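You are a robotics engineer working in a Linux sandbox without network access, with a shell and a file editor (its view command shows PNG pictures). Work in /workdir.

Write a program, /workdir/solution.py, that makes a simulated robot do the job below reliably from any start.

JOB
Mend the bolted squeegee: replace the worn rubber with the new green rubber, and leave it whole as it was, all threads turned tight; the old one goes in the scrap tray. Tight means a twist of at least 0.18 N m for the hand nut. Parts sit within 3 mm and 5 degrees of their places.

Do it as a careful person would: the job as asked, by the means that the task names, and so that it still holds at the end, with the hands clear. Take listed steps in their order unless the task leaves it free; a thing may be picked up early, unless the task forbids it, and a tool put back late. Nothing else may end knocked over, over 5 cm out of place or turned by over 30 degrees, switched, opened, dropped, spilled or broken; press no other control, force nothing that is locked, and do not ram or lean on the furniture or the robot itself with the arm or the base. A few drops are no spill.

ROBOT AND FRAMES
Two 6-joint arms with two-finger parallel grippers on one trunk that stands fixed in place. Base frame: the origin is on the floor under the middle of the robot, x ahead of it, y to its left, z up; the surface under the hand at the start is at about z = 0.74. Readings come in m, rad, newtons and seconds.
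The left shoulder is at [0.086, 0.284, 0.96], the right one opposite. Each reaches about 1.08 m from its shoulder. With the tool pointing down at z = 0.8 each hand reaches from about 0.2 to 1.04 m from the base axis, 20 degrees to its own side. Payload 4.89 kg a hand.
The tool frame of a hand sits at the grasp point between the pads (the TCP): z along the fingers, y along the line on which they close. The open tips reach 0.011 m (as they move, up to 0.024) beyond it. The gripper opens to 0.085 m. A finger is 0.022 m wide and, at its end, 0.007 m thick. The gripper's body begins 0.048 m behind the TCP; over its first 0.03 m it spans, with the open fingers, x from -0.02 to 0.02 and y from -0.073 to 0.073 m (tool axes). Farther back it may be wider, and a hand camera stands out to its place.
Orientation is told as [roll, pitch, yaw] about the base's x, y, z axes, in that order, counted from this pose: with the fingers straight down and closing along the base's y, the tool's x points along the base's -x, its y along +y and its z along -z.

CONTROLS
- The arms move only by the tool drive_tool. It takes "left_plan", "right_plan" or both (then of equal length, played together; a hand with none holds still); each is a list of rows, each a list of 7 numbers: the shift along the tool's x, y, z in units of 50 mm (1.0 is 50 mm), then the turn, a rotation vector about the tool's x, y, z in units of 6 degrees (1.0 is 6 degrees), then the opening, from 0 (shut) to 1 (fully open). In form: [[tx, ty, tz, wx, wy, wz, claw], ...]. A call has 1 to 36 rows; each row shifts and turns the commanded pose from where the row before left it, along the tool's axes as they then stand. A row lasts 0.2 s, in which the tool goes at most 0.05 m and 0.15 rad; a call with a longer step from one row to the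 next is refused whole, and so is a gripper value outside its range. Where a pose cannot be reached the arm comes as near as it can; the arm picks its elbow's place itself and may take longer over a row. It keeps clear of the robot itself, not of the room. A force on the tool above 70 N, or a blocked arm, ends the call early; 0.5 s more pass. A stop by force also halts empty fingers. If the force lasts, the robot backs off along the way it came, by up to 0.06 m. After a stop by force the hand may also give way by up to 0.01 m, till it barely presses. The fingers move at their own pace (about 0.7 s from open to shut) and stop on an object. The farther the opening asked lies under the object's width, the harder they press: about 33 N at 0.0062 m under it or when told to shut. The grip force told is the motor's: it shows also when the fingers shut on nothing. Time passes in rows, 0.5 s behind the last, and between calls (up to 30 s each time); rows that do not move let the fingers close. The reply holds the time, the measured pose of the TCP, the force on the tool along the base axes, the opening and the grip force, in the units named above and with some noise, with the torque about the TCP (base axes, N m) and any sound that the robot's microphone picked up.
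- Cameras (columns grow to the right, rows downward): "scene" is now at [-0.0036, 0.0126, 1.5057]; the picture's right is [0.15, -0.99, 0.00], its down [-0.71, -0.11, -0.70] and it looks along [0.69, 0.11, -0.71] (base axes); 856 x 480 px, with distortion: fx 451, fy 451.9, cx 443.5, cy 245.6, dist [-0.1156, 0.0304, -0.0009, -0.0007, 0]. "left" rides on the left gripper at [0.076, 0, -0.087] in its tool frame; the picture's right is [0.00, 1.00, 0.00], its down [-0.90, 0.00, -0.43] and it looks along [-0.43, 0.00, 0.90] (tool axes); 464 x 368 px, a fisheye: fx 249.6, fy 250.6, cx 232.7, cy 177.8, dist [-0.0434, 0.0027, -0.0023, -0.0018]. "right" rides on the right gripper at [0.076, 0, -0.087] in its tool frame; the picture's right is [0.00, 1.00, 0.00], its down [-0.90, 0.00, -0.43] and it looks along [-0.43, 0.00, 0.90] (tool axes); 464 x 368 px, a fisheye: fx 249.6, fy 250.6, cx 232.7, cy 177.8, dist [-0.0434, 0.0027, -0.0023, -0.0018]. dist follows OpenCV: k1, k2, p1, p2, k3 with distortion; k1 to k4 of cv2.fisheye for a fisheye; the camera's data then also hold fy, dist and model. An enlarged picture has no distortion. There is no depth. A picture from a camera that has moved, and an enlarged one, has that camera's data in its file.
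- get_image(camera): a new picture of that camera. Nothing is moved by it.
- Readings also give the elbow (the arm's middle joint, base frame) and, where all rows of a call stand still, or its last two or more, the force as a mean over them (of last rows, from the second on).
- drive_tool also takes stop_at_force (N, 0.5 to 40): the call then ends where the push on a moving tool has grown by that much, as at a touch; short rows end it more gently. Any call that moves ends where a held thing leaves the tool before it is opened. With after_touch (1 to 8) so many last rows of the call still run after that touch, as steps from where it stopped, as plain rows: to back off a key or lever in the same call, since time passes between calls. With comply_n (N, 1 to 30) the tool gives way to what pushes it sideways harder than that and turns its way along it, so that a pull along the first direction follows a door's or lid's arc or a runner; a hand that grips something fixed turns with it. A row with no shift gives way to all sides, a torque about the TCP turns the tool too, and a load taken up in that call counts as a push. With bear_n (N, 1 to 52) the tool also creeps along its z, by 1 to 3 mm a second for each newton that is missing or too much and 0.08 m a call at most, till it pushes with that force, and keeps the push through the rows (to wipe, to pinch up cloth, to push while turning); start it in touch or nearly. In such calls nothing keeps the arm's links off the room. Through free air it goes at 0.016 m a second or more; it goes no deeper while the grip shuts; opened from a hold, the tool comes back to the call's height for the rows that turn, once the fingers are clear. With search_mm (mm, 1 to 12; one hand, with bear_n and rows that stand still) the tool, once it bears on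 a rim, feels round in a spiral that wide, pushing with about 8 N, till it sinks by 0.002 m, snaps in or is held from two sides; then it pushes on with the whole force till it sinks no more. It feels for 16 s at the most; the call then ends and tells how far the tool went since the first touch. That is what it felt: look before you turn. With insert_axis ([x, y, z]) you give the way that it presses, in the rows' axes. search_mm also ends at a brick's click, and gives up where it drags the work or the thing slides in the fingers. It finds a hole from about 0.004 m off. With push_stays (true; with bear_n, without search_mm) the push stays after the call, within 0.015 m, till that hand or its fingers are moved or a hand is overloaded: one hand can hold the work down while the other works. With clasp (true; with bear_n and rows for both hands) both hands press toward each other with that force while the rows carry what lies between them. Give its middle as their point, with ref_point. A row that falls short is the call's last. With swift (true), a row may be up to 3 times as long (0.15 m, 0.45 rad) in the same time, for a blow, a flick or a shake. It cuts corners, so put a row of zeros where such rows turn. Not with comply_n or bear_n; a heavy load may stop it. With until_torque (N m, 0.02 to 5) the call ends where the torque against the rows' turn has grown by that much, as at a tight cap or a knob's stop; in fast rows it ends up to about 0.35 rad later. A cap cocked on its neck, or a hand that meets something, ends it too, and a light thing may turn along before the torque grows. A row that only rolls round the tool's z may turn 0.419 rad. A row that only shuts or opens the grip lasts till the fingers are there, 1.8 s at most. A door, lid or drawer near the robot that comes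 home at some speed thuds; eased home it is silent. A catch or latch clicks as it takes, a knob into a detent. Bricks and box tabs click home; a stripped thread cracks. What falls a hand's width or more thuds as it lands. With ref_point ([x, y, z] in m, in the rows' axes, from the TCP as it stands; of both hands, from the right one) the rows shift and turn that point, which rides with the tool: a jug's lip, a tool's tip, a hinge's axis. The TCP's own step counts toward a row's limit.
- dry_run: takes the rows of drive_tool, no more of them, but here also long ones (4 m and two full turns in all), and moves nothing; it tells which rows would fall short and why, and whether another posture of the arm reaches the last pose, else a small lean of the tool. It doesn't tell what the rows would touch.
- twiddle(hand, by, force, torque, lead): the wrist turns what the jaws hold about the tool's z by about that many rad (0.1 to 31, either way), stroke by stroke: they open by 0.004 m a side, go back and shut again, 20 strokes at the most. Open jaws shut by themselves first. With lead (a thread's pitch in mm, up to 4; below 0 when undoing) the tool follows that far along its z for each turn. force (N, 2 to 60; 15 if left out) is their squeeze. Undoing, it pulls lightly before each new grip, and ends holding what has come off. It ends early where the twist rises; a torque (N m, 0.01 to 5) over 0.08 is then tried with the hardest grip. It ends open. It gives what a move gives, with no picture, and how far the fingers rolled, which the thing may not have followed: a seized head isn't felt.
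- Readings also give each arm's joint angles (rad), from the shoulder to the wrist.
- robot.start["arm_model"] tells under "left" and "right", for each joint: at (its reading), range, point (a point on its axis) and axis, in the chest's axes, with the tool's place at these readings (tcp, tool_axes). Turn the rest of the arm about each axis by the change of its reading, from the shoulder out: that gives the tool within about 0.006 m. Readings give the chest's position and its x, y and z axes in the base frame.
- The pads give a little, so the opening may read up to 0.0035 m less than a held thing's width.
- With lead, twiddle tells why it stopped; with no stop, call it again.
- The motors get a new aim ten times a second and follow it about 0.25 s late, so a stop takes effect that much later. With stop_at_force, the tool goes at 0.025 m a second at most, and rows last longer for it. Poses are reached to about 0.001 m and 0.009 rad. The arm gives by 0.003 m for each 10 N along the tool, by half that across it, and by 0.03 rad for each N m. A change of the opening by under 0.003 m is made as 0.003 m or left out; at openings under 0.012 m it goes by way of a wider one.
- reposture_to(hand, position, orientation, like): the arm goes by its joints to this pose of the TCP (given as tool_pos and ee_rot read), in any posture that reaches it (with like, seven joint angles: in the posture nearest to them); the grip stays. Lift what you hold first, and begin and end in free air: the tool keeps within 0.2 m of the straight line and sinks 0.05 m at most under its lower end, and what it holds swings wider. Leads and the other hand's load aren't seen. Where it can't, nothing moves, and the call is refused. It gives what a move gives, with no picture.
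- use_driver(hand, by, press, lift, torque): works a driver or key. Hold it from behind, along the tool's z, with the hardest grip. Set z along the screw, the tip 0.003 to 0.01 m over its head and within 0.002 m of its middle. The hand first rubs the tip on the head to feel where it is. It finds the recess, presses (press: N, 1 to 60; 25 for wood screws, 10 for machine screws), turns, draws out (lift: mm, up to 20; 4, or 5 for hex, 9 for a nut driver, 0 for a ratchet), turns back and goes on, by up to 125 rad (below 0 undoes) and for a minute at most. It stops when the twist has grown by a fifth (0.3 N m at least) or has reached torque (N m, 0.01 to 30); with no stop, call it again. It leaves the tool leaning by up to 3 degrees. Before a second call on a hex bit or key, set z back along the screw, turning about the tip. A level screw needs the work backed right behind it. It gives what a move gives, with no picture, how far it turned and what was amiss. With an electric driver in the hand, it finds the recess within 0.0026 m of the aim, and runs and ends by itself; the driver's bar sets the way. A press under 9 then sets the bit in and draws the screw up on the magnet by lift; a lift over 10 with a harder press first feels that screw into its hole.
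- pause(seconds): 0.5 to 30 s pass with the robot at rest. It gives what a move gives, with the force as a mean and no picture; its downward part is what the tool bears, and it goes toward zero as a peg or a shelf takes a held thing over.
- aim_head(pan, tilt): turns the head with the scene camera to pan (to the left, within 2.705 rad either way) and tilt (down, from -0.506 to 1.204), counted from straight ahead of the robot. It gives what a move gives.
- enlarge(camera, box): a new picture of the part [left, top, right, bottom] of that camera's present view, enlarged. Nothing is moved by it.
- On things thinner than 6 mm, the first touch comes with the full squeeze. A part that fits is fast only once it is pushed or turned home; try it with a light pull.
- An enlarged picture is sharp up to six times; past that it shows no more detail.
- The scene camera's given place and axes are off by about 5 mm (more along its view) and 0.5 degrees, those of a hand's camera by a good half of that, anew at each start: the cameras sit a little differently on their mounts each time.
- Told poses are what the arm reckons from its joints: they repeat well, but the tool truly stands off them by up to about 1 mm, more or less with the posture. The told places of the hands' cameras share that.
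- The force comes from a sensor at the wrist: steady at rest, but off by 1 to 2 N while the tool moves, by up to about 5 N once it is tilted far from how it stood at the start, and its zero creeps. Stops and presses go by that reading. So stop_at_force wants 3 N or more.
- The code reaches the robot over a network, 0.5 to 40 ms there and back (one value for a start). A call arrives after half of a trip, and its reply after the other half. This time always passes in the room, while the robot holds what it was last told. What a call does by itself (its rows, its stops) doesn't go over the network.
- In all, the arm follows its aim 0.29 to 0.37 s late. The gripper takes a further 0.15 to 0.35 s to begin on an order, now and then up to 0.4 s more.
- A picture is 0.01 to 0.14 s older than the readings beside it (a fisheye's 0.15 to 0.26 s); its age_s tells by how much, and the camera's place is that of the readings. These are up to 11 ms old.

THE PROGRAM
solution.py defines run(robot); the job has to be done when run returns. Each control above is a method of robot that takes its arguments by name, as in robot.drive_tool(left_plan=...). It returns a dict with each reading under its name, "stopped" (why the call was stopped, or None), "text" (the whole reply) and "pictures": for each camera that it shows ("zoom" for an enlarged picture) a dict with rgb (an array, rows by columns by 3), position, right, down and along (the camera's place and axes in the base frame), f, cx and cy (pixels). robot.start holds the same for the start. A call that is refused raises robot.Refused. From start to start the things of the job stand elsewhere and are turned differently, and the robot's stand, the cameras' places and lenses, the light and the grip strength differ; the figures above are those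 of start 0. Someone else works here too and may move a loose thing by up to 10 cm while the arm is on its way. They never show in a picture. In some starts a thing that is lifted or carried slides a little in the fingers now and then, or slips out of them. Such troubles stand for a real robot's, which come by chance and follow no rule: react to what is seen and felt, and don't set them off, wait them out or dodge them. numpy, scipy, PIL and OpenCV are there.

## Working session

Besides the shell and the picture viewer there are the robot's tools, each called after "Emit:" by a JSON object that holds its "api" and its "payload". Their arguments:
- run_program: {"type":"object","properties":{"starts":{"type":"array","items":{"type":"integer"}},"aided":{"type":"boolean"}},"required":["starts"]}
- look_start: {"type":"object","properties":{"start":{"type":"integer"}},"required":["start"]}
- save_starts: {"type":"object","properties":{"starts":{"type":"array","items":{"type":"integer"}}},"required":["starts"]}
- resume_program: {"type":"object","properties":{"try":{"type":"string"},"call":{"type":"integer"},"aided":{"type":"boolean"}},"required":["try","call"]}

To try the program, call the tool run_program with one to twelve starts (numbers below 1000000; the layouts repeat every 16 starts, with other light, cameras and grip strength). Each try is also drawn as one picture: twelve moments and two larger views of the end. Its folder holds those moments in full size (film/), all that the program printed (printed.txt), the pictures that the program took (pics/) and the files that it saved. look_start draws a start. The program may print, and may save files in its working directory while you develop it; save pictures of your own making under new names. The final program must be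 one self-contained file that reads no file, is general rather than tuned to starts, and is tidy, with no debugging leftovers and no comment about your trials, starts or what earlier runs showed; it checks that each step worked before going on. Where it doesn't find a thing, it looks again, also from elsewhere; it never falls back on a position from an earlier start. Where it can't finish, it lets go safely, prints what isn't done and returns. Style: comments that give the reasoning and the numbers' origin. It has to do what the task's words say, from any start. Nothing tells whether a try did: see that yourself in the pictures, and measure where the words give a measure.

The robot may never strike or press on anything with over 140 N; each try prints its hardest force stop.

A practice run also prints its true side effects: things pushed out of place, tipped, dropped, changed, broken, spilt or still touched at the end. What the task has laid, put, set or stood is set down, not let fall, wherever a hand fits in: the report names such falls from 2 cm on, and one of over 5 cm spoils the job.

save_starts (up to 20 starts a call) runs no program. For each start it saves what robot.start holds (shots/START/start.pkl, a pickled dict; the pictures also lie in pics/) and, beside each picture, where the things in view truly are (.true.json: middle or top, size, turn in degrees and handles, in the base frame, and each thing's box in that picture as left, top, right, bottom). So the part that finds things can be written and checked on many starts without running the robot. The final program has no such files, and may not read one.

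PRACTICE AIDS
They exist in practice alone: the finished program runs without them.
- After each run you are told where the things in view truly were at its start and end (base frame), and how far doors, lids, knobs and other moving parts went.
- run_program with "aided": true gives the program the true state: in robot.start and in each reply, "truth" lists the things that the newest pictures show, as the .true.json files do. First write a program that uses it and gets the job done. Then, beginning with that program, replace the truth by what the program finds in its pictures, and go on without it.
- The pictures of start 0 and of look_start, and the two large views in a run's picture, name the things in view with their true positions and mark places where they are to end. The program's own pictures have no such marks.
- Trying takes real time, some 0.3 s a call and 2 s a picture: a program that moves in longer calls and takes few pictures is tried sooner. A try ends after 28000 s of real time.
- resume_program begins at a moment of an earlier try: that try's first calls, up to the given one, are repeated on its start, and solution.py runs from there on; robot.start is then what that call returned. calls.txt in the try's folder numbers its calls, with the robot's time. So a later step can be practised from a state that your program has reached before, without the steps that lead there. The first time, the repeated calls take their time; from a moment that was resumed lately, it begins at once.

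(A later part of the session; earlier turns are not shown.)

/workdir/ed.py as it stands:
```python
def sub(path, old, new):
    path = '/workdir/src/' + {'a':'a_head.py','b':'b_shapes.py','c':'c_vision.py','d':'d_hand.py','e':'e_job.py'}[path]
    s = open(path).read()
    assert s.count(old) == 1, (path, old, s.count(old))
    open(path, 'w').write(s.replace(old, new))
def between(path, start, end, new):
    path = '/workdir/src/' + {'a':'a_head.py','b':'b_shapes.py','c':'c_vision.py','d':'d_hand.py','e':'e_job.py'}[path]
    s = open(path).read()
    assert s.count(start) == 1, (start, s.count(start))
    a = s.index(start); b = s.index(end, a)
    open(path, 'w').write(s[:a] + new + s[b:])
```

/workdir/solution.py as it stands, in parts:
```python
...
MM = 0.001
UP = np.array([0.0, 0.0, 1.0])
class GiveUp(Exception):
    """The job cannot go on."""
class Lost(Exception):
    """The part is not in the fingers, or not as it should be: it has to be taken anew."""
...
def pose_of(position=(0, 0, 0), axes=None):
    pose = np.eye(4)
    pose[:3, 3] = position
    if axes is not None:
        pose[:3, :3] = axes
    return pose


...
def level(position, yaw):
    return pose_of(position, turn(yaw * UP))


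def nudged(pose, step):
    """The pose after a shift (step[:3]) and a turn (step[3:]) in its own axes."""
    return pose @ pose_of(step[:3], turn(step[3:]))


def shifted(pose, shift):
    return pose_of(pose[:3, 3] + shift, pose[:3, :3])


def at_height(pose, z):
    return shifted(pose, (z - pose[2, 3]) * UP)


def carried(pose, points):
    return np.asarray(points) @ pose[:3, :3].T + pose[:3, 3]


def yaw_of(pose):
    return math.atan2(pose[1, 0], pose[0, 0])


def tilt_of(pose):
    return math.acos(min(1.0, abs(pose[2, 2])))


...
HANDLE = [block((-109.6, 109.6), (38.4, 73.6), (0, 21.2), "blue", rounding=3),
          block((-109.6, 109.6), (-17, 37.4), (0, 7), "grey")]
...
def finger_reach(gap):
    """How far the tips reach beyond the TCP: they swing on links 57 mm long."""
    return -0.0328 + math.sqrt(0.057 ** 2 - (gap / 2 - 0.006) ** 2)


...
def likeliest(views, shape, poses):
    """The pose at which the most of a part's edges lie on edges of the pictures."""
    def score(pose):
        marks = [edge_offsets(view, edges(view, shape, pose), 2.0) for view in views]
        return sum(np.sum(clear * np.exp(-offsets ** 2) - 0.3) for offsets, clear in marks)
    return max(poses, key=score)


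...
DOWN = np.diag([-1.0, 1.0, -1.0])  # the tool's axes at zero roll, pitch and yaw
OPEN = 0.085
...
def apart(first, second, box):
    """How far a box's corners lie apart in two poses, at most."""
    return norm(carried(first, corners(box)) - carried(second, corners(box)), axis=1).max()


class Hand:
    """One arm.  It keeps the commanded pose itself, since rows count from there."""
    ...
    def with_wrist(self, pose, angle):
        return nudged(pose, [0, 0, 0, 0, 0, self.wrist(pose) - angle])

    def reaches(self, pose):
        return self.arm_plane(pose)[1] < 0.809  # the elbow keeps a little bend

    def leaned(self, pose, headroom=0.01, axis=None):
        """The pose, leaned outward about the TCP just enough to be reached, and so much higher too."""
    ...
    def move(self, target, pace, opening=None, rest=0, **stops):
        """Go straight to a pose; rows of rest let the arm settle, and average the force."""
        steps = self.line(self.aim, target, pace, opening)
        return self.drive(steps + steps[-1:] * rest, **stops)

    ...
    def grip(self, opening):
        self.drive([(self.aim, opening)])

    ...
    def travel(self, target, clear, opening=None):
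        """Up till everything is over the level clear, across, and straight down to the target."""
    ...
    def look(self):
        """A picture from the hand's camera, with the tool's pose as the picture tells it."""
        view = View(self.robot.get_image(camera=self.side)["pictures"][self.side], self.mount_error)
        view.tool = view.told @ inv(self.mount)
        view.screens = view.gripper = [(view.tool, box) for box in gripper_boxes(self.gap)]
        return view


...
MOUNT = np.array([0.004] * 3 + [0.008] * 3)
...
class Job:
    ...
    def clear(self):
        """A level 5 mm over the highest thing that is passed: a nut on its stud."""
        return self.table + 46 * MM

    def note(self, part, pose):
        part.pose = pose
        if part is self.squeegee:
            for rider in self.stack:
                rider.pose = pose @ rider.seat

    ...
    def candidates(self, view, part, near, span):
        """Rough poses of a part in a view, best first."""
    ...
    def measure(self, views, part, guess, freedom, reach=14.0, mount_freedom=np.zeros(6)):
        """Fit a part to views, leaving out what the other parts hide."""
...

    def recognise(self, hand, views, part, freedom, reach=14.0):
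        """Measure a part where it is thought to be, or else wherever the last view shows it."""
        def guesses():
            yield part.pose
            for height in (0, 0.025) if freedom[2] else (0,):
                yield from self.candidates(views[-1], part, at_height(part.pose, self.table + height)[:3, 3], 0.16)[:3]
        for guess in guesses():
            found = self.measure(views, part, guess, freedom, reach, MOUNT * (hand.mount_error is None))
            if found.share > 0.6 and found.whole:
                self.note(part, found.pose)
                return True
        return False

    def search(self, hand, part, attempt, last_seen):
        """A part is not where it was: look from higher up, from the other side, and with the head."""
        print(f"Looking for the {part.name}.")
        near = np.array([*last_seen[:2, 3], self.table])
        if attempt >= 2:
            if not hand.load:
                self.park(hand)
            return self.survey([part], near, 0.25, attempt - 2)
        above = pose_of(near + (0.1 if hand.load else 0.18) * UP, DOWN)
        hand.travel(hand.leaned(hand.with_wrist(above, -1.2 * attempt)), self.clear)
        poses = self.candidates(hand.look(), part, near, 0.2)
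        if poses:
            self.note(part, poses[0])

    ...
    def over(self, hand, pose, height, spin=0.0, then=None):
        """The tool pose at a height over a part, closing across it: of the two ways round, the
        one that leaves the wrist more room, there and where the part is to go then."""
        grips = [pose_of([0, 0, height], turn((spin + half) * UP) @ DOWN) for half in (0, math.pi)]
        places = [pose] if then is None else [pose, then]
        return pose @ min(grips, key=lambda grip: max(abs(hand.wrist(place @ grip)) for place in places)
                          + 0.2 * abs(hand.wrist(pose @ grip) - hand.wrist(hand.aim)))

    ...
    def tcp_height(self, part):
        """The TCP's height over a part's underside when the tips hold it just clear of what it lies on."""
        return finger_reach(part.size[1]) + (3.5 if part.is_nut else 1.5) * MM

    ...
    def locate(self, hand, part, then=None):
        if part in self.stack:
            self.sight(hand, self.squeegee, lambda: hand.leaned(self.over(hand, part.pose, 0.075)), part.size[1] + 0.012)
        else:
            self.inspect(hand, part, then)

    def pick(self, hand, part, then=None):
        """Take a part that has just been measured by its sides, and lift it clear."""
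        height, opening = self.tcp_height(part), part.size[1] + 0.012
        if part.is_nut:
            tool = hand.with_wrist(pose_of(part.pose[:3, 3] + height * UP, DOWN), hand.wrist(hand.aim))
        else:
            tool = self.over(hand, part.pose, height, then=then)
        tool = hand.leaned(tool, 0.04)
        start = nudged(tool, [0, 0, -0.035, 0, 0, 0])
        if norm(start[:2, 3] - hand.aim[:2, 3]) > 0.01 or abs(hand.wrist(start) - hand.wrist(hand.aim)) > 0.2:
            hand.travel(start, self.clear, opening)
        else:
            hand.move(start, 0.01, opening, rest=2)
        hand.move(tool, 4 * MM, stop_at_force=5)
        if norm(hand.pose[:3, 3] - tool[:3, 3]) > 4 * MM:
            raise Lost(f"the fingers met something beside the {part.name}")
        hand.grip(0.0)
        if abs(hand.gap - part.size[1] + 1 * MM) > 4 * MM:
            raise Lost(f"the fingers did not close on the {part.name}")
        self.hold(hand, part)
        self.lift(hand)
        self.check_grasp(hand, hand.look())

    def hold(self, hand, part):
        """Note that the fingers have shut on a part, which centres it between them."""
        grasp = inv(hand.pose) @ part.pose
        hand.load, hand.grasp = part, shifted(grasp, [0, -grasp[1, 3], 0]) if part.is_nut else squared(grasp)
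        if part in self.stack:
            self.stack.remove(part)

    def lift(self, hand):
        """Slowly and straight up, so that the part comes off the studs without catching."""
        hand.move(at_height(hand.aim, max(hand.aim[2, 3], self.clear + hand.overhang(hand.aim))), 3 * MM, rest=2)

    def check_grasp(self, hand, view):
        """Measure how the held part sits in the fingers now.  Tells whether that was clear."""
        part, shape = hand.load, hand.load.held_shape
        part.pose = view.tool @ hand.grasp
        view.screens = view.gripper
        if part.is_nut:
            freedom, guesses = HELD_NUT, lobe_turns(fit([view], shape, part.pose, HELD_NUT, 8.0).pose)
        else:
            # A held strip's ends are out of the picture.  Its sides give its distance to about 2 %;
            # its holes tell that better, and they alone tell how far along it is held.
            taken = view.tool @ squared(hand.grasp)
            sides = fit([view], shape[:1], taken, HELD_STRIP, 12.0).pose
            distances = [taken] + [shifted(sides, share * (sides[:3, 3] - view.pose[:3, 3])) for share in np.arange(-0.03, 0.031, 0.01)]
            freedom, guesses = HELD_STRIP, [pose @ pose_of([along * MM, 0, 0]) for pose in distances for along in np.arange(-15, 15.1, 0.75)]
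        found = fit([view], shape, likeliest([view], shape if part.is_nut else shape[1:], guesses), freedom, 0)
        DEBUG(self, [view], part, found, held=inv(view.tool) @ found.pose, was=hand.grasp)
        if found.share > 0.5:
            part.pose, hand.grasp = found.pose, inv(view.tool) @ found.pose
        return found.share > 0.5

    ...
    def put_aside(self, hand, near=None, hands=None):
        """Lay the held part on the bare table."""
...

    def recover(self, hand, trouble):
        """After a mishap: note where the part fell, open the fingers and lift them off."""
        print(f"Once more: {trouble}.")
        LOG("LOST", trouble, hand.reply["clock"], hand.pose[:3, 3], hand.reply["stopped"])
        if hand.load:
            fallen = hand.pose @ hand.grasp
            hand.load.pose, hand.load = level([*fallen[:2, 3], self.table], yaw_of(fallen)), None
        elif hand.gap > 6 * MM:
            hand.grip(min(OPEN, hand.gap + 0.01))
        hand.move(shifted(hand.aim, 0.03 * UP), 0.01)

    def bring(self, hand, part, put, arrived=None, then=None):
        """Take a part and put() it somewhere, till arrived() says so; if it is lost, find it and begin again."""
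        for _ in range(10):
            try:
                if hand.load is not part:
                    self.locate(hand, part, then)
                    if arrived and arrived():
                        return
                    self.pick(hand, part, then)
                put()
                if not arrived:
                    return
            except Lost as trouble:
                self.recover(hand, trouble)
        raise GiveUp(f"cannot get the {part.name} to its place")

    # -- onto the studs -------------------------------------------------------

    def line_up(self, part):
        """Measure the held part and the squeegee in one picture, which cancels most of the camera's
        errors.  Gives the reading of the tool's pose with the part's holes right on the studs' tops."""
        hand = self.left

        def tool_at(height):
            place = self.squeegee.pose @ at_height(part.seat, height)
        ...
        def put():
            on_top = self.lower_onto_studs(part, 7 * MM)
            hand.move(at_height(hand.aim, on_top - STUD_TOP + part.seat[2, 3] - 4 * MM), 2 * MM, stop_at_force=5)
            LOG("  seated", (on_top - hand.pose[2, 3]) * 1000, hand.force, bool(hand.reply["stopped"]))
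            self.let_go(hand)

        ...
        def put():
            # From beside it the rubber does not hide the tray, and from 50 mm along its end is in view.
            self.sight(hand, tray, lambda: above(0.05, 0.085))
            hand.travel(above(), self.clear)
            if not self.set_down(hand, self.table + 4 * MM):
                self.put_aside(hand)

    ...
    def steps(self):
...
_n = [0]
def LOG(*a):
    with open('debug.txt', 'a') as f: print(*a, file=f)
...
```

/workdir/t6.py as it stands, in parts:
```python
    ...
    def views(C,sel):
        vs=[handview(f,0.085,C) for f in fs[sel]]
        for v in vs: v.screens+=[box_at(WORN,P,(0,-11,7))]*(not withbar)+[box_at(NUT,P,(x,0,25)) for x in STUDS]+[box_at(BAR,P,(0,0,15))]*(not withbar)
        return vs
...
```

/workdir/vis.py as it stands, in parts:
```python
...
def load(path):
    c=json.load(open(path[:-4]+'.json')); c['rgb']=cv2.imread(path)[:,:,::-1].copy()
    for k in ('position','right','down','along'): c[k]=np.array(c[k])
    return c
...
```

View /tmp/m.jpg

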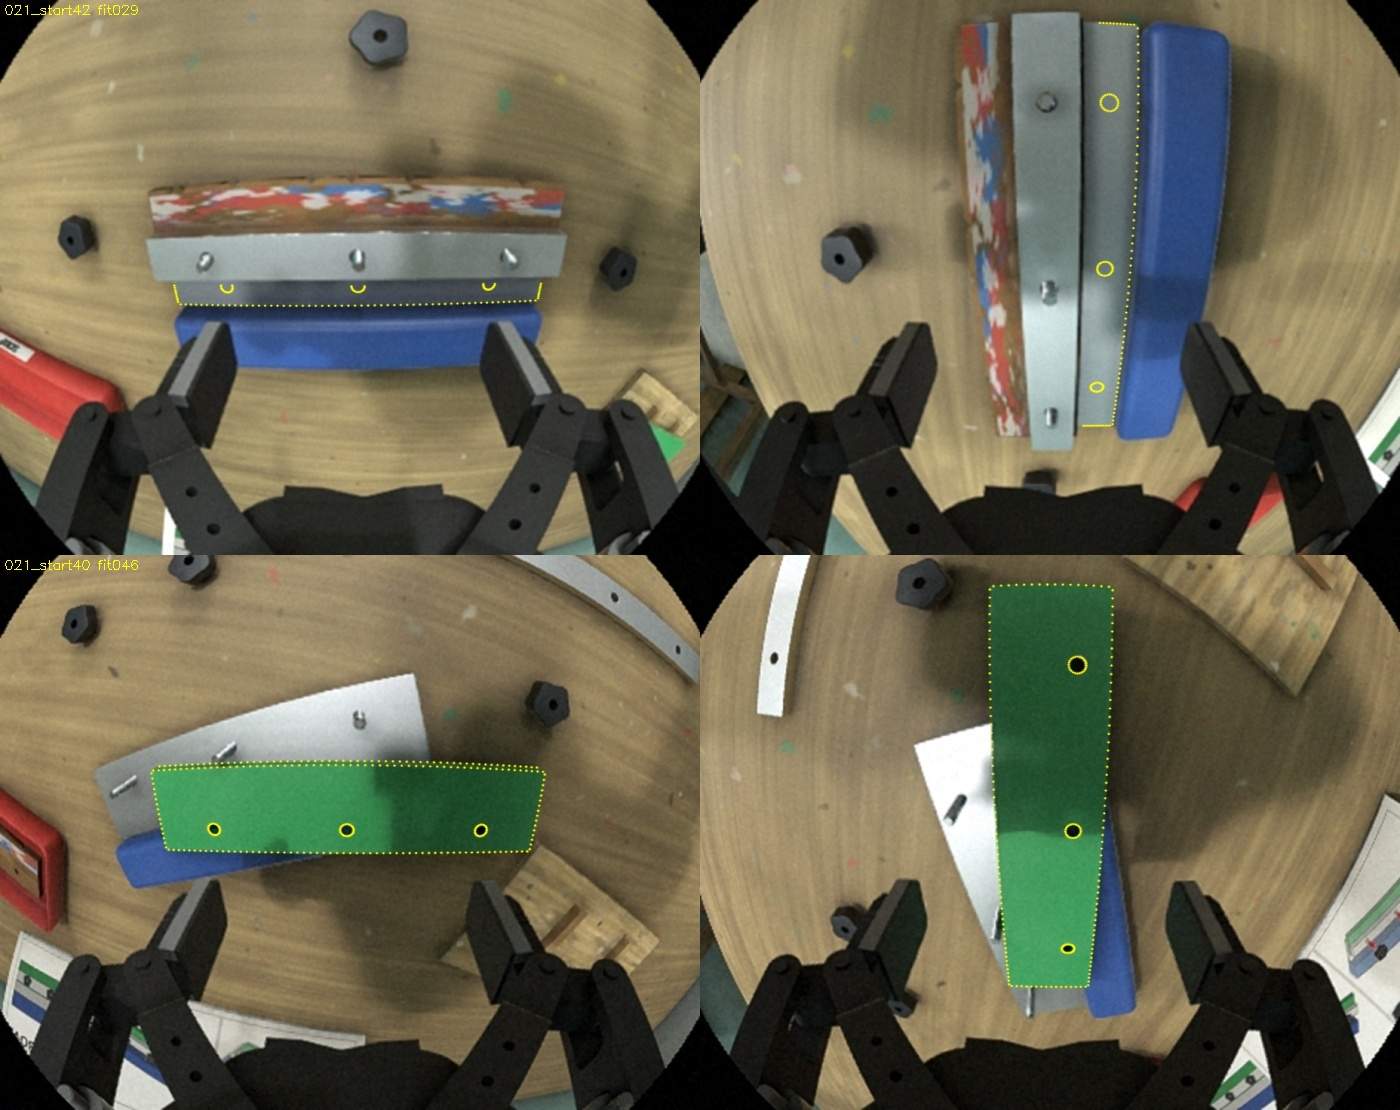

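```bash
cd /workdir && python - <<'EOF'
import glob,re,numpy as np
res={}
for f in sorted(glob.glob('runs/02[01]_*/debug.txt')):
    step=''
    for l in open(f):
        if l.startswith('=='): step='nut' if 'nut' in l else 'green' if 'green' in l else 'bar'
        if 'sunk' in l:
            n=[float(x) for x in re.findall(r'-?\d+\.?\d*',l)]
            res.setdefault(step,[]).append((n[1]>3.5,n[2],n[3],n[4],n[0]))
for k,v in res.items():
    v=np.array(v,float); ok=v[:,0]>0
    print(k,'first-try',(ok&(v[:,4]==0)).sum(),'of',(v[:,4]==0).sum(),'ok mean',v[ok,1:4].mean(0).round(2),'fail mean',v[~ok,1:4].mean(0).round(2),'late ok',v[ok&(v[:,4]>0),1:3].mean(0).round(2), 'max',v[:,4].max())
EOF
python - <<'EOF'
from ed import *
between('e', '    def recognise(', '    def search(', '''    def sunken(self, pose):
        """Whether a pose lies in the table or in the squeegee's plate, which looks much like the bar."""
        x, y, z = carried(inv(self.squeegee.pose), pose[:3, 3])
        low, high = HANDLE[1].box
        return z < (high[2] if low[0] < x < high[0] and low[1] < y < high[1] else 0) - 4 * MM

    def recognise(self, hand, views, part, freedom, reach=14.0):
        """Measure a part where it is thought to be, or else wherever the last view shows it best."""
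        def measured(guesses):
            fits = [self.measure(views, part, guess, freedom, reach, MOUNT * (hand.mount_error is None)) for guess in guesses]
            return [found.pose for found in fits if found.share > 0.6 and found.whole and not self.sunken(found.pose)]

        poses = measured([part.pose])
        if not poses or freedom[2] and apart(poses[0], part.pose, part.box) > 8 * MM and not part.is_nut:
            # A part that fell may lie on the table, on the rubber or the tray, or on top of the studs.
            for height in (0, 0.015, 0.033) if freedom[2] else (0,):
                near = at_height(part.pose, self.table + height)
                poses += measured([near] * bool(freedom[2]) + self.candidates(views[-1], part, near[:3, 3], 0.16)[:2])
        if poses:
            self.note(part, likeliest(views, part.shape, poses))
        return bool(poses)

''')
between('e', '    def pick(', '    def hold(', '''    def pick(self, hand, part, then, attempt):
        """Take a part that has just been measured by its sides, and lift it clear.

        Where the fingers found no room before, a nut is taken from another direction, and a strip
        midway between two holes."""
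        height, opening, along = self.tcp_height(part), part.size[1] + 0.012, 0.0
        if part.is_nut:
            tool = pose_of(part.pose[:3, 3] + height * UP, DOWN)
            # Leaning to reach it, the jaws stay level only with the wrist at zero.
            wrist = hand.wrist(hand.aim) if hand.reaches(shifted(tool, 0.04 * UP)) else 0.0
            tool = hand.with_wrist(tool, wrist - math.copysign(0.6 * (attempt % 5), wrist))
        else:
            along = (0.0, 0.037, -0.037)[attempt % 4]
            tool = self.over(hand, part.pose @ pose_of([along, 0, 0]), height, then=then)
        askew = along or tilt_of(part.pose) > 0.06
        tool = hand.leaned(tool, 0.04)
        start = nudged(tool, [0, 0, -0.035, 0, 0, 0])
        if norm(start[:2, 3] - hand.aim[:2, 3]) > 0.01 or abs(hand.wrist(start) - hand.wrist(hand.aim)) > 0.2:
            hand.travel(start, self.clear, opening)
        else:
            hand.move(start, 0.01, opening, rest=2)
        idle = hand.force[2]
        hand.move(tool, 4 * MM, stop_at_force=5)
        if norm(hand.pose[:3, 3] - tool[:3, 3]) > 4 * MM:
            raise Lost(f"the fingers met something beside the {part.name}")
        hand.grip(0.0)
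        if abs(hand.gap - part.size[1] + 1 * MM) > 4 * MM:
            raise Lost(f"the fingers did not close on the {part.name}")
        self.hold(hand, part)
        self.lift(hand)
        LOG("  weight", part.name, round(idle - hand.force[2], 2), "gap", hand.gap, "along", along)
        self.check_grasp(hand, hand.look())
        if askew:
            self.put_aside(hand)
            raise Lost(f"the {part.name} was laid flat, to be taken squarely")

    def drag(self, hand, part, attempt):
        """Slide a strip that leaves the fingers no room along its length, with shut fingers pressed
        on its top: first away from the squeegee's middle, and if that does nothing, the other way."""
        way = part.pose[:3, 0] * math.copysign(0.045, part.pose[:3, 0] @ (part.pose - self.squeegee.pose)[:3, 3])
        tool = hand.leaned(self.over(hand, part.pose, part.size[2] + finger_reach(0)))
        hand.travel(shifted(tool, 0.015 * UP), self.clear, 0.0)
        hand.move(shifted(tool, -8 * MM * UP), 1.5 * MM, stop_at_force=4)
        hand.move(shifted(hand.aim, -2.5 * MM * UP), 3 * MM)  # about 8 N, by the arm's give
        hand.move(shifted(hand.aim, way if attempt % 8 == 3 else -way), 4 * MM, stop_at_force=15)
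        raise Lost(f"the {part.name} was slid along, to make room for the fingers")

''')
between('e', '    def lift(', '    def check_grasp(', '''    def lift(self, hand):
        """Slowly and straight up, levelling the part, so that it comes off the studs without catching."""
        held = hand.aim @ hand.grasp
        tool = level([*held[:2, 3], max(held[2, 3], self.clear)], yaw_of(held)) @ inv(hand.grasp)
        hand.move(hand.leaned(tool, 0), 3 * MM, rest=2)

''')
between('e', '    def recover(', '    # -- onto the studs', '''    def recover(self, hand, trouble):
        """After a mishap: note where the part fell, open the fingers and lift them off."""
        print(f"Once more: {trouble}.")
        LOG("LOST", trouble, hand.reply["clock"], hand.pose[:3, 3], (hand.reply["stopped"] or "")[:60])
        if hand.load:
            fallen = hand.pose @ hand.grasp
            hand.load.pose, hand.load = level([*fallen[:2, 3], self.table + 0.015], yaw_of(fallen)), None
        elif hand.gap > 6 * MM:
            hand.grip(min(OPEN, hand.gap + 0.01))
        hand.move(hand.leaned(shifted(hand.aim, 0.03 * UP), 0), 0.01)

    def bring(self, hand, part, put, arrived=None, then=None):
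        """Take a part and put() it somewhere, till arrived() says so; if it is lost, find it and begin again."""
        attempt, balked_at = 0, None
        for _ in range(24):
            try:
                if hand.load is not part:
                    self.locate(hand, part, then)
                    if arrived and arrived():
                        return
                    again = balked_at is not None and norm(balked_at - part.pose[:3, 3]) < 0.015
                    attempt, balked_at = attempt + 1 if again else 0, part.pose[:3, 3]
                    if attempt % 4 == 3 and not part.is_nut:
                        self.drag(hand, part, attempt)
                    self.pick(hand, part, then, attempt)
                    balked_at = None
                put()
                if not arrived:
                    return
            except Lost as trouble:
                self.recover(hand, trouble)
        raise GiveUp(f"cannot get the {part.name} to its place")

''')
EOF
cat > inject.py <<'EOF'

# ---- practice only: deliberate drops ----
import random
_drive, _look, _inspect = Hand.drive, Hand.look, Job.inspect
_rng, _drops, _truth = random.Random(), {}, [None]
RATE = {'nut': NUT_RATE, 'strip': STRIP_RATE}
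def _inj_drive(self, steps, **stops):
    part = self.load
    if part and _drops.get(part.name, 0) < (1 if part.is_nut else 4) and steps[0][1] == 0:
        for k, (pose, o) in enumerate(steps):
            if (pose @ self.grasp)[2, 3] > 0.74 + 0.027 and _rng.random() < RATE['nut' if part.is_nut else 'strip']:
                _drops[part.name] = _drops.get(part.name, 0) + 1
                self.load = None
                wide = min(OPEN, part.size[1] + 0.014)
                if k: _drive(self, steps[:k])
                _drive(self, [(p, wide) for p, _ in steps[k:k + 3]] + [(steps[min(k + 2, len(steps) - 1)][0], wide)])
                self.load = part
                raise Lost(f"INJ {part.name}")
    return _drive(self, steps, **stops)
def _inj_look(self):
    robot = self.robot
    class R:
        def get_image(_, **k):
            r = robot.get_image(**k); _truth[0] = r.get('truth'); return r
    self.robot = R()
    try: return _look(self)
    finally: self.robot = robot
def _inj_inspect(self, hand, part, then=None):
    try: return _inspect(self, hand, part, then)
    finally:
        c = carried(part.pose, part.box.mean(axis=0)) * 1000
        ts = [t for t in _truth[0] or [] if t['name'] in part.name and 'centre' in t]
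        t = min(ts, key=lambda t: norm(np.array(t['centre']) * 1000 - c)) if ts else None
        rel = inv(self.squeegee.pose) @ part.pose
        LOG("SEEN", part.name, "rel", np.round(rel[:3, 3] * 1000), round(math.degrees(yaw_of(rel))), "pitch", round(math.degrees(math.asin(part.pose[2, 0]))), "roll", round(math.degrees(math.asin(part.pose[2, 1]))),
            *(("| off", np.round(np.array(t['centre']) * 1000 - c, 1), "true tilt", t['tilt']) if t else ("| no truth",)), "fit", _n[0])
Hand.drive, Hand.look, Job.inspect = _inj_drive, _inj_look, _inj_inspect
_print = print
def print(*a):
    LOG("PRINT", *a)
    if not str(a[0]).startswith(("Once", "Looking")): _print(*a)
EOF
cat > build_inj.sh <<'EOF'
#!/bin/sh
cd /workdir; cat src/*.py > solution.py; sed "s/NUT_RATE/$1/; s/STRIP_RATE/$2/" inject.py >> solution.py; python -c "import solution"
EOF
chmod +x build_inj.sh; ./build_inj.sh 0.0 0.022
```

```text
green first-try 19 of 23 ok mean [-0.09  0.16  0.04] fail mean [ 0.04 -0.04 -0.04] late ok [-0.22  0.53] max 8.0
bar first-try 22 of 23 ok mean [ 0.15  0.13 -0.04] fail mean [ 0.16 -0.23  0.04] late ok [0.27 0.16] max 1.0
nut first-try 45 of 69 ok mean [ 0.05 -0.26  0.04] fail mean [0.01 0.07 0.02] late ok [ 0.   -0.32] max 17.0
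```

Emit:
{"api": "run_program", "payload": {"starts": [0,1,2,3,5,7,8,10,12,13,14,15], "aided": true}}

```text
start 0: the program crashed; ended at 0 s after 0 calls; force stops 0; side effects: none; picture: runs/022_start0/film.png
truly, at the start (base frame, m): squeegee handle middle [0.73, 0.096, 0.758], turned -135.0 degrees; green rubber middle [0.863, 0.429, 0.765], turned -108.0 degrees; clamp bar middle [0.71, 0.116, 0.76], turned -135.0 degrees; hand nut middle [0.762, 0.169, 0.773], turned -135.0 degrees; hand nut middle [0.71, 0.116, 0.773], turned -135.0 degrees; hand nut middle [0.657, 0.063, 0.773], turned -135.0 degrees; worn rubber middle [0.702, 0.124, 0.751], turned -135.0 degrees; scrap tray top [0.841, -0.184, 0.744], turned -84.0 degrees; scrap tray middle [0.841, -0.184, 0.755], turned -84.0 degrees; folded teal t-shirt middle [0.655, -0.579, 0.792], turned -90.0 degrees; folded teal t-shirt middle [0.662, -0.573, 0.771], turned -89.0 degrees; folded teal t-shirt middle [0.654, -0.581, 0.75], turned -91.0 degrees; spares board middle [0.863, 0.429, 0.75], turned -108.0 degrees
truly, at the end (base frame, m): squeegee handle middle [0.73, 0.096, 0.758], turned -135.0 degrees; green rubber middle [0.863, 0.429, 0.765], turned -108.0 degrees; clamp bar middle [0.71, 0.116, 0.76], turned -135.0 degrees; hand nut middle [0.762, 0.169, 0.773], turned -135.0 degrees; hand nut middle [0.71, 0.116, 0.773], turned -135.0 degrees; hand nut middle [0.657, 0.063, 0.773], turned -135.0 degrees; worn rubber middle [0.702, 0.124, 0.751], turned -135.0 degrees; scrap tray top [0.841, -0.184, 0.744], turned -84.0 degrees; scrap tray middle [0.841, -0.184, 0.755], turned -84.0 degrees; folded teal t-shirt middle [0.655, -0.579, 0.792], turned -90.0 degrees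; folded teal t-shirt middle [0.662, -0.573, 0.771], turned -89.0 degrees; folded teal t-shirt middle [0.654, -0.581, 0.75], turned -91.0 degrees; spares board middle [0.863, 0.429, 0.75], turned -108.0 degrees
Traceback (most recent call last):
  File "solution.py", line 1272, in run
    LOG(f"== {name}", job.left.reply["clock"])
    ~~~^^^^^^^^^^^^^^^^^^^^^^^^^^^^^^^^^^^^^^^
  File "solution.py", line 1284, in LOG
    with open('debug.txt', 'a') as f: print(*a, file=f)
                                      ~~~~~^^^^^^^^^^^^
TypeError: print() got an unexpected keyword argument 'file'

start 1: the program crashed; ended at 0 s after 0 calls; force stops 0; side effects: none; picture: runs/022_start1/film.png
truly, at the start (base frame, m): squeegee handle middle [0.904, 0.218, 0.758], turned -98.0 degrees; green rubber middle [0.911, 0.569, 0.765], turned -123.0 degrees; clamp bar middle [0.876, 0.222, 0.76], turned -98.0 degrees; hand nut middle [0.886, 0.297, 0.773], turned -98.0 degrees; hand nut middle [0.876, 0.222, 0.773], turned -98.0 degrees; hand nut middle [0.866, 0.148, 0.773], turned -98.0 degrees; worn rubber middle [0.865, 0.224, 0.751], turned -98.0 degrees; scrap tray top [0.97, -0.127, 0.744], turned -90.0 degrees; spares board middle [0.911, 0.569, 0.75], turned -123.0 degrees; scrap tray middle [0.97, -0.127, 0.755], turned -90.0 degrees
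truly, at the end (base frame, m): squeegee handle middle [0.904, 0.218, 0.758], turned -98.0 degrees; green rubber middle [0.911, 0.569, 0.765], turned -123.0 degrees; clamp bar middle [0.876, 0.222, 0.76], turned -98.0 degrees; hand nut middle [0.886, 0.297, 0.773], turned -98.0 degrees; hand nut middle [0.876, 0.222, 0.773], turned -98.0 degrees; hand nut middle [0.866, 0.148, 0.773], turned -98.0 degrees; worn rubber middle [0.865, 0.224, 0.751], turned -98.0 degrees; scrap tray top [0.97, -0.127, 0.744], turned -90.0 degrees; spares board middle [0.911, 0.569, 0.75], turned -123.0 degrees; scrap tray middle [0.97, -0.127, 0.755], turned -90.0 degrees
Traceback (most recent call last):
  File "solution.py", line 1272, in run
    LOG(f"== {name}", job.left.reply["clock"])
    ~~~^^^^^^^^^^^^^^^^^^^^^^^^^^^^^^^^^^^^^^^
  File "solution.py", line 1284, in LOG
    with open('debug.txt', 'a') as f: print(*a, file=f)
                                      ~~~~~^^^^^^^^^^^^
TypeError: print() got an unexpected keyword argument 'file'

start 2: the program crashed; ended at 0 s after 0 calls; force stops 0; side effects: none; picture: runs/022_start2/film.png
truly, at the start (base frame, m): squeegee handle middle [0.828, 0.097, 0.758], turned -140.0 degrees; green rubber middle [0.984, 0.442, 0.765], turned -103.0 degrees; clamp bar middle [0.809, 0.119, 0.76], turned -140.0 degrees; hand nut middle [0.867, 0.167, 0.773], turned -140.0 degrees; hand nut middle [0.809, 0.119, 0.773], turned -140.0 degrees; hand nut middle [0.752, 0.07, 0.773], turned -140.0 degrees; worn rubber middle [0.802, 0.127, 0.751], turned -140.0 degrees; scrap tray top [0.912, -0.209, 0.744], turned -93.0 degrees; scrap tray middle [0.912, -0.209, 0.755], turned -93.0 degrees
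truly, at the end (base frame, m): squeegee handle middle [0.828, 0.097, 0.758], turned -140.0 degrees; green rubber middle [0.984, 0.442, 0.765], turned -103.0 degrees; clamp bar middle [0.809, 0.119, 0.76], turned -140.0 degrees; hand nut middle [0.867, 0.167, 0.773], turned -140.0 degrees; hand nut middle [0.809, 0.119, 0.773], turned -140.0 degrees; hand nut middle [0.752, 0.07, 0.773], turned -140.0 degrees; worn rubber middle [0.802, 0.127, 0.751], turned -140.0 degrees; scrap tray top [0.912, -0.209, 0.744], turned -93.0 degrees; scrap tray middle [0.912, -0.209, 0.755], turned -93.0 degrees
Traceback (most recent call last):
  File "solution.py", line 1272, in run
    LOG(f"== {name}", job.left.reply["clock"])
    ~~~^^^^^^^^^^^^^^^^^^^^^^^^^^^^^^^^^^^^^^^
  File "solution.py", line 1284, in LOG
    with open('debug.txt', 'a') as f: print(*a, file=f)
                                      ~~~~~^^^^^^^^^^^^
TypeError: print() got an unexpected keyword argument 'file'

start 3: the program crashed; ended at 0 s after 0 calls; force stops 0; side effects: none; picture: runs/022_start3/film.png
truly, at the start (base frame, m): squeegee handle middle [0.915, 0.25, 0.758], turned -73.0 degrees; green rubber middle [0.872, 0.538, 0.765], turned -72.0 degrees; clamp bar middle [0.887, 0.242, 0.76], turned -73.0 degrees; hand nut middle [0.865, 0.313, 0.773], turned -73.0 degrees; hand nut middle [0.887, 0.242, 0.773], turned -73.0 degrees; hand nut middle [0.909, 0.17, 0.773], turned -73.0 degrees; worn rubber middle [0.877, 0.238, 0.751], turned -73.0 degrees; scrap tray top [0.886, -0.069, 0.744], turned -101.0 degrees; spares board middle [0.872, 0.538, 0.75], turned -72.0 degrees; scrap tray middle [0.886, -0.069, 0.755], turned -101.0 degrees
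truly, at the end (base frame, m): squeegee handle middle [0.915, 0.25, 0.758], turned -73.0 degrees; green rubber middle [0.872, 0.538, 0.765], turned -72.0 degrees; clamp bar middle [0.887, 0.242, 0.76], turned -73.0 degrees; hand nut middle [0.865, 0.313, 0.773], turned -73.0 degrees; hand nut middle [0.887, 0.242, 0.773], turned -73.0 degrees; hand nut middle [0.909, 0.17, 0.773], turned -73.0 degrees; worn rubber middle [0.877, 0.238, 0.751], turned -73.0 degrees; scrap tray top [0.886, -0.069, 0.744], turned -101.0 degrees; spares board middle [0.872, 0.538, 0.75], turned -72.0 degrees; scrap tray middle [0.886, -0.069, 0.755], turned -101.0 degrees
Traceback (most recent call last):
  File "solution.py", line 1272, in run
    LOG(f"== {name}", job.left.reply["clock"])
    ~~~^^^^^^^^^^^^^^^^^^^^^^^^^^^^^^^^^^^^^^^
  File "solution.py", line 1284, in LOG
    with open('debug.txt', 'a') as f: print(*a, file=f)
                                      ~~~~~^^^^^^^^^^^^
TypeError: print() got an unexpected keyword argument 'file'

start 5: the program crashed; ended at 0 s after 0 calls; force stops 0; side effects: none; picture: runs/022_start5/film.png
truly, at the start (base frame, m): squeegee handle middle [0.697, 0.201, 0.758], turned -136.0 degrees; green rubber middle [0.834, 0.498, 0.765], turned -76.0 degrees; clamp bar middle [0.677, 0.222, 0.76], turned -136.0 degrees; hand nut middle [0.731, 0.274, 0.773], turned -136.0 degrees; hand nut middle [0.677, 0.222, 0.773], turned -136.0 degrees; hand nut middle [0.623, 0.17, 0.773], turned -136.0 degrees; worn rubber middle [0.669, 0.23, 0.751], turned -136.0 degrees; scrap tray top [0.835, -0.116, 0.744], turned -88.0 degrees; scrap tray middle [0.835, -0.116, 0.755], turned -88.0 degrees
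truly, at the end (base frame, m): squeegee handle middle [0.697, 0.201, 0.758], turned -136.0 degrees; green rubber middle [0.834, 0.498, 0.765], turned -76.0 degrees; clamp bar middle [0.677, 0.222, 0.76], turned -136.0 degrees; hand nut middle [0.731, 0.274, 0.773], turned -136.0 degrees; hand nut middle [0.677, 0.222, 0.773], turned -136.0 degrees; hand nut middle [0.623, 0.17, 0.773], turned -136.0 degrees; worn rubber middle [0.669, 0.23, 0.751], turned -136.0 degrees; scrap tray top [0.835, -0.116, 0.744], turned -88.0 degrees; scrap tray middle [0.835, -0.116, 0.755], turned -88.0 degrees
Traceback (most recent call last):
  File "solution.py", line 1272, in run
    LOG(f"== {name}", job.left.reply["clock"])
    ~~~^^^^^^^^^^^^^^^^^^^^^^^^^^^^^^^^^^^^^^^
  File "solution.py", line 1284, in LOG
    with open('debug.txt', 'a') as f: print(*a, file=f)
                                      ~~~~~^^^^^^^^^^^^
TypeError: print() got an unexpected keyword argument 'file'

start 7: the program crashed; ended at 0 s after 0 calls; force stops 0; side effects: none; picture: runs/022_start7/film.png
truly, at the start (base frame, m): squeegee handle middle [0.837, 0.044, 0.758], turned -109.0 degrees; green rubber middle [0.908, 0.365, 0.765], turned -87.0 degrees; clamp bar middle [0.81, 0.053, 0.76], turned -109.0 degrees; hand nut middle [0.834, 0.124, 0.773], turned -109.0 degrees; hand nut middle [0.81, 0.053, 0.773], turned -109.0 degrees; hand nut middle [0.786, -0.018, 0.773], turned -109.0 degrees; worn rubber middle [0.8, 0.057, 0.751], turned -109.0 degrees; scrap tray top [0.982, -0.309, 0.744], turned -83.0 degrees; scrap tray middle [0.982, -0.309, 0.755], turned -83.0 degrees; folded teal t-shirt middle [0.755, -0.679, 0.792], turned -90.0 degrees
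truly, at the end (base frame, m): squeegee handle middle [0.837, 0.044, 0.758], turned -109.0 degrees; green rubber middle [0.908, 0.365, 0.765], turned -87.0 degrees; clamp bar middle [0.81, 0.053, 0.76], turned -109.0 degrees; hand nut middle [0.834, 0.124, 0.773], turned -109.0 degrees; hand nut middle [0.81, 0.053, 0.773], turned -109.0 degrees; hand nut middle [0.786, -0.018, 0.773], turned -109.0 degrees; worn rubber middle [0.8, 0.057, 0.751], turned -109.0 degrees; scrap tray top [0.982, -0.309, 0.744], turned -83.0 degrees; scrap tray middle [0.982, -0.309, 0.755], turned -83.0 degrees; folded teal t-shirt middle [0.755, -0.679, 0.792], turned -90.0 degrees
Traceback (most recent call last):
  File "solution.py", line 1272, in run
    LOG(f"== {name}", job.left.reply["clock"])
    ~~~^^^^^^^^^^^^^^^^^^^^^^^^^^^^^^^^^^^^^^^
  File "solution.py", line 1284, in LOG
    with open('debug.txt', 'a') as f: print(*a, file=f)
                                      ~~~~~^^^^^^^^^^^^
TypeError: print() got an unexpected keyword argument 'file'

start 8: the program crashed; ended at 0 s after 0 calls; force stops 0; side effects: none; picture: runs/022_start8/film.png
truly, at the start (base frame, m): squeegee handle middle [0.901, 0.208, 0.758], turned -64.0 degrees; green rubber middle [0.983, 0.509, 0.765], turned -106.0 degrees; clamp bar middle [0.876, 0.195, 0.76], turned -64.0 degrees; hand nut middle [0.842, 0.263, 0.773], turned -64.0 degrees; hand nut middle [0.876, 0.195, 0.773], turned -64.0 degrees; hand nut middle [0.909, 0.128, 0.773], turned -64.0 degrees; worn rubber middle [0.866, 0.191, 0.751], turned -64.0 degrees; scrap tray top [0.995, -0.092, 0.744], turned -105.0 degrees
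truly, at the end (base frame, m): squeegee handle middle [0.901, 0.208, 0.758], turned -64.0 degrees; green rubber middle [0.983, 0.509, 0.765], turned -106.0 degrees; clamp bar middle [0.876, 0.195, 0.76], turned -64.0 degrees; hand nut middle [0.842, 0.263, 0.773], turned -64.0 degrees; hand nut middle [0.876, 0.195, 0.773], turned -64.0 degrees; hand nut middle [0.909, 0.128, 0.773], turned -64.0 degrees; worn rubber middle [0.866, 0.191, 0.751], turned -64.0 degrees; scrap tray top [0.995, -0.092, 0.744], turned -105.0 degrees
Traceback (most recent call last):
  File "solution.py", line 1272, in run
    LOG(f"== {name}", job.left.reply["clock"])
    ~~~^^^^^^^^^^^^^^^^^^^^^^^^^^^^^^^^^^^^^^^
  File "solution.py", line 1284, in LOG
    with open('debug.txt', 'a') as f: print(*a, file=f)
                                      ~~~~~^^^^^^^^^^^^
TypeError: print() got an unexpected keyword argument 'file'

start 10: the program crashed; ended at 0 s after 0 calls; force stops 0; side effects: none; picture: runs/022_start10/film.png
truly, at the start (base frame, m): squeegee handle middle [0.783, 0.102, 0.758], turned -86.0 degrees; green rubber middle [0.952, 0.454, 0.765], turned -115.0 degrees; clamp bar middle [0.754, 0.1, 0.76], turned -86.0 degrees; hand nut middle [0.749, 0.175, 0.773], turned -86.0 degrees; hand nut middle [0.754, 0.1, 0.773], turned -86.0 degrees; hand nut middle [0.76, 0.025, 0.773], turned -86.0 degrees; worn rubber middle [0.743, 0.099, 0.751], turned -86.0 degrees; scrap tray top [0.926, -0.225, 0.744], turned -99.0 degrees
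truly, at the end (base frame, m): squeegee handle middle [0.783, 0.102, 0.758], turned -86.0 degrees; green rubber middle [0.952, 0.454, 0.765], turned -115.0 degrees; clamp bar middle [0.754, 0.1, 0.76], turned -86.0 degrees; hand nut middle [0.749, 0.175, 0.773], turned -86.0 degrees; hand nut middle [0.754, 0.1, 0.773], turned -86.0 degrees; hand nut middle [0.76, 0.025, 0.773], turned -86.0 degrees; worn rubber middle [0.743, 0.099, 0.751], turned -86.0 degrees; scrap tray top [0.926, -0.225, 0.744], turned -99.0 degrees
Traceback (most recent call last):
  File "solution.py", line 1272, in run
    LOG(f"== {name}", job.left.reply["clock"])
    ~~~^^^^^^^^^^^^^^^^^^^^^^^^^^^^^^^^^^^^^^^
  File "solution.py", line 1284, in LOG
    with open('debug.txt', 'a') as f: print(*a, file=f)
                                      ~~~~~^^^^^^^^^^^^
TypeError: print() got an unexpected keyword argument 'file'

start 12: the program crashed; ended at 0 s after 0 calls; force stops 0; side effects: none; picture: runs/022_start12/film.png
truly, at the start (base frame, m): squeegee handle middle [0.842, 0.129, 0.758], turned -38.0 degrees; green rubber middle [0.891, 0.414, 0.765], turned -103.0 degrees; clamp bar middle [0.825, 0.106, 0.76], turned -38.0 degrees; hand nut middle [0.765, 0.152, 0.773], turned -38.0 degrees; hand nut middle [0.825, 0.106, 0.773], turned -38.0 degrees; hand nut middle [0.884, 0.06, 0.773], turned -38.0 degrees; worn rubber middle [0.818, 0.097, 0.751], turned -38.0 degrees; scrap tray top [0.9, -0.208, 0.744], turned -96.0 degrees; scrap tray middle [0.9, -0.208, 0.755], turned -96.0 degrees; spares board middle [0.891, 0.414, 0.75], turned -103.0 degrees
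truly, at the end (base frame, m): squeegee handle middle [0.842, 0.129, 0.758], turned -38.0 degrees; green rubber middle [0.891, 0.414, 0.765], turned -103.0 degrees; clamp bar middle [0.825, 0.106, 0.76], turned -38.0 degrees; hand nut middle [0.765, 0.152, 0.773], turned -38.0 degrees; hand nut middle [0.825, 0.106, 0.773], turned -38.0 degrees; hand nut middle [0.884, 0.06, 0.773], turned -38.0 degrees; worn rubber middle [0.818, 0.097, 0.751], turned -38.0 degrees; scrap tray top [0.9, -0.208, 0.744], turned -96.0 degrees; scrap tray middle [0.9, -0.208, 0.755], turned -96.0 degrees; spares board middle [0.891, 0.414, 0.75], turned -103.0 degrees
Traceback (most recent call last):
  File "solution.py", line 1272, in run
    LOG(f"== {name}", job.left.reply["clock"])
    ~~~^^^^^^^^^^^^^^^^^^^^^^^^^^^^^^^^^^^^^^^
  File "solution.py", line 1284, in LOG
    with open('debug.txt', 'a') as f: print(*a, file=f)
                                      ~~~~~^^^^^^^^^^^^
TypeError: print() got an unexpected keyword argument 'file'

start 13: the program crashed; ended at 0 s after 0 calls; force stops 0; side effects: none; picture: runs/022_start13/film.png
truly, at the start (base frame, m): squeegee handle middle [0.784, 0.157, 0.758], turned -131.0 degrees; green rubber middle [0.89, 0.46, 0.765], turned -98.0 degrees; clamp bar middle [0.763, 0.175, 0.76], turned -131.0 degrees; hand nut middle [0.812, 0.232, 0.773], turned -131.0 degrees; hand nut middle [0.763, 0.175, 0.773], turned -131.0 degrees; hand nut middle [0.713, 0.119, 0.773], turned -131.0 degrees; worn rubber middle [0.755, 0.183, 0.751], turned -131.0 degrees; scrap tray top [0.855, -0.161, 0.744], turned -78.0 degrees; scrap tray middle [0.855, -0.161, 0.755], turned -78.0 degrees; spares board middle [0.89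, 0.46, 0.75], turned -98.0 degrees; folded teal t-shirt middle [0.705, -0.579, 0.792], turned -90.0 degrees; folded teal t-shirt middle [0.712, -0.573, 0.771], turned -89.0 degrees
truly, at the end (base frame, m): squeegee handle middle [0.784, 0.157, 0.758], turned -131.0 degrees; green rubber middle [0.89, 0.46, 0.765], turned -98.0 degrees; clamp bar middle [0.763, 0.175, 0.76], turned -131.0 degrees; hand nut middle [0.812, 0.232, 0.773], turned -131.0 degrees; hand nut middle [0.763, 0.175, 0.773], turned -131.0 degrees; hand nut middle [0.713, 0.119, 0.773], turned -131.0 degrees; worn rubber middle [0.755, 0.183, 0.751], turned -131.0 degrees; scrap tray top [0.855, -0.161, 0.744], turned -78.0 degrees; scrap tray middle [0.855, -0.161, 0.755], turned -78.0 degrees; spares board middle [0.89, 0.46, 0.75], turned -98.0 degrees; folded teal t-shirt middle [0.705, -0.579, 0.792], turned -90.0 degrees; folded teal t-shirt middle [0.712, -0.573, 0.771], turned -89.0 degrees
Traceback (most recent call last):
  File "solution.py", line 1272, in run
    LOG(f"== {name}", job.left.reply["clock"])
    ~~~^^^^^^^^^^^^^^^^^^^^^^^^^^^^^^^^^^^^^^^
  File "solution.py", line 1284, in LOG
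    with open('debug.txt', 'a') as f: print(*a, file=f)
                                      ~~~~~^^^^^^^^^^^^
TypeError: print() got an unexpected keyword argument 'file'

start 14: the program crashed; ended at 0 s after 0 calls; force stops 0; side effects: none; picture: runs/022_start14/film.png
truly, at the start (base frame, m): squeegee handle middle [0.888, 0.199, 0.758], turned -85.0 degrees; green rubber middle [0.805, 0.475, 0.765], turned -87.0 degrees; clamp bar middle [0.86, 0.197, 0.76], turned -85.0 degrees; hand nut middle [0.854, 0.272, 0.773], turned -85.0 degrees; hand nut middle [0.86, 0.197, 0.773], turned -85.0 degrees; hand nut middle [0.866, 0.122, 0.773], turned -85.0 degrees; worn rubber middle [0.849, 0.196, 0.751], turned -85.0 degrees; scrap tray top [0.843, -0.104, 0.744], turned -95.0 degrees; spares board middle [0.805, 0.475, 0.75], turned -87.0 degrees; scrap tray middle [0.843, -0.104, 0.755], turned -95.0 degrees
truly, at the end (base frame, m): squeegee handle middle [0.888, 0.199, 0.758], turned -85.0 degrees; green rubber middle [0.805, 0.475, 0.765], turned -87.0 degrees; clamp bar middle [0.86, 0.197, 0.76], turned -85.0 degrees; hand nut middle [0.854, 0.272, 0.773], turned -85.0 degrees; hand nut middle [0.86, 0.197, 0.773], turned -85.0 degrees; hand nut middle [0.866, 0.122, 0.773], turned -85.0 degrees; worn rubber middle [0.849, 0.196, 0.751], turned -85.0 degrees; scrap tray top [0.843, -0.104, 0.744], turned -95.0 degrees; spares board middle [0.805, 0.475, 0.75], turned -87.0 degrees; scrap tray middle [0.843, -0.104, 0.755], turned -95.0 degrees
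Traceback (most recent call last):
  File "solution.py", line 1272, in run
    LOG(f"== {name}", job.left.reply["clock"])
    ~~~^^^^^^^^^^^^^^^^^^^^^^^^^^^^^^^^^^^^^^^
  File "solution.py", line 1284, in LOG
    with open('debug.txt', 'a') as f: print(*a, file=f)
                                      ~~~~~^^^^^^^^^^^^
TypeError: print() got an unexpected keyword argument 'file'

start 15: the program crashed; ended at 0 s after 0 calls; force stops 0; side effects: none; picture: runs/022_start15/film.png
truly, at the start (base frame, m): squeegee handle middle [0.815, 0.215, 0.758], turned -137.0 degrees; green rubber middle [0.848, 0.57, 0.765], turned -112.0 degrees; clamp bar middle [0.796, 0.236, 0.76], turned -137.0 degrees; hand nut middle [0.851, 0.287, 0.773], turned -137.0 degrees; hand nut middle [0.796, 0.236, 0.773], turned -137.0 degrees; hand nut middle [0.741, 0.184, 0.773], turned -137.0 degrees; worn rubber middle [0.788, 0.244, 0.751], turned -137.0 degrees; scrap tray top [0.9, -0.121, 0.744], turned -92.0 degrees; spares board middle [0.848, 0.57, 0.75], turned -112.0 degrees; scrap tray middle [0.9, -0.121, 0.755], turned -92.0 degrees
truly, at the end (base frame, m): squeegee handle middle [0.815, 0.215, 0.758], turned -137.0 degrees; green rubber middle [0.848, 0.57, 0.765], turned -112.0 degrees; clamp bar middle [0.796, 0.236, 0.76], turned -137.0 degrees; hand nut middle [0.851, 0.287, 0.773], turned -137.0 degrees; hand nut middle [0.796, 0.236, 0.773], turned -137.0 degrees; hand nut middle [0.741, 0.184, 0.773], turned -137.0 degrees; worn rubber middle [0.788, 0.244, 0.751], turned -137.0 degrees; scrap tray top [0.9, -0.121, 0.744], turned -92.0 degrees; spares board middle [0.848, 0.57, 0.75], turned -112.0 degrees; scrap tray middle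 [0.9, -0.121, 0.755], turned -92.0 degrees
Traceback (most recent call last):
  File "solution.py", line 1272, in run
    LOG(f"== {name}", job.left.reply["clock"])
    ~~~^^^^^^^^^^^^^^^^^^^^^^^^^^^^^^^^^^^^^^^
  File "solution.py", line 1284, in LOG
    with open('debug.txt', 'a') as f: print(*a, file=f)
                                      ~~~~~^^^^^^^^^^^^
TypeError: print() got an unexpected keyword argument 'file'
```

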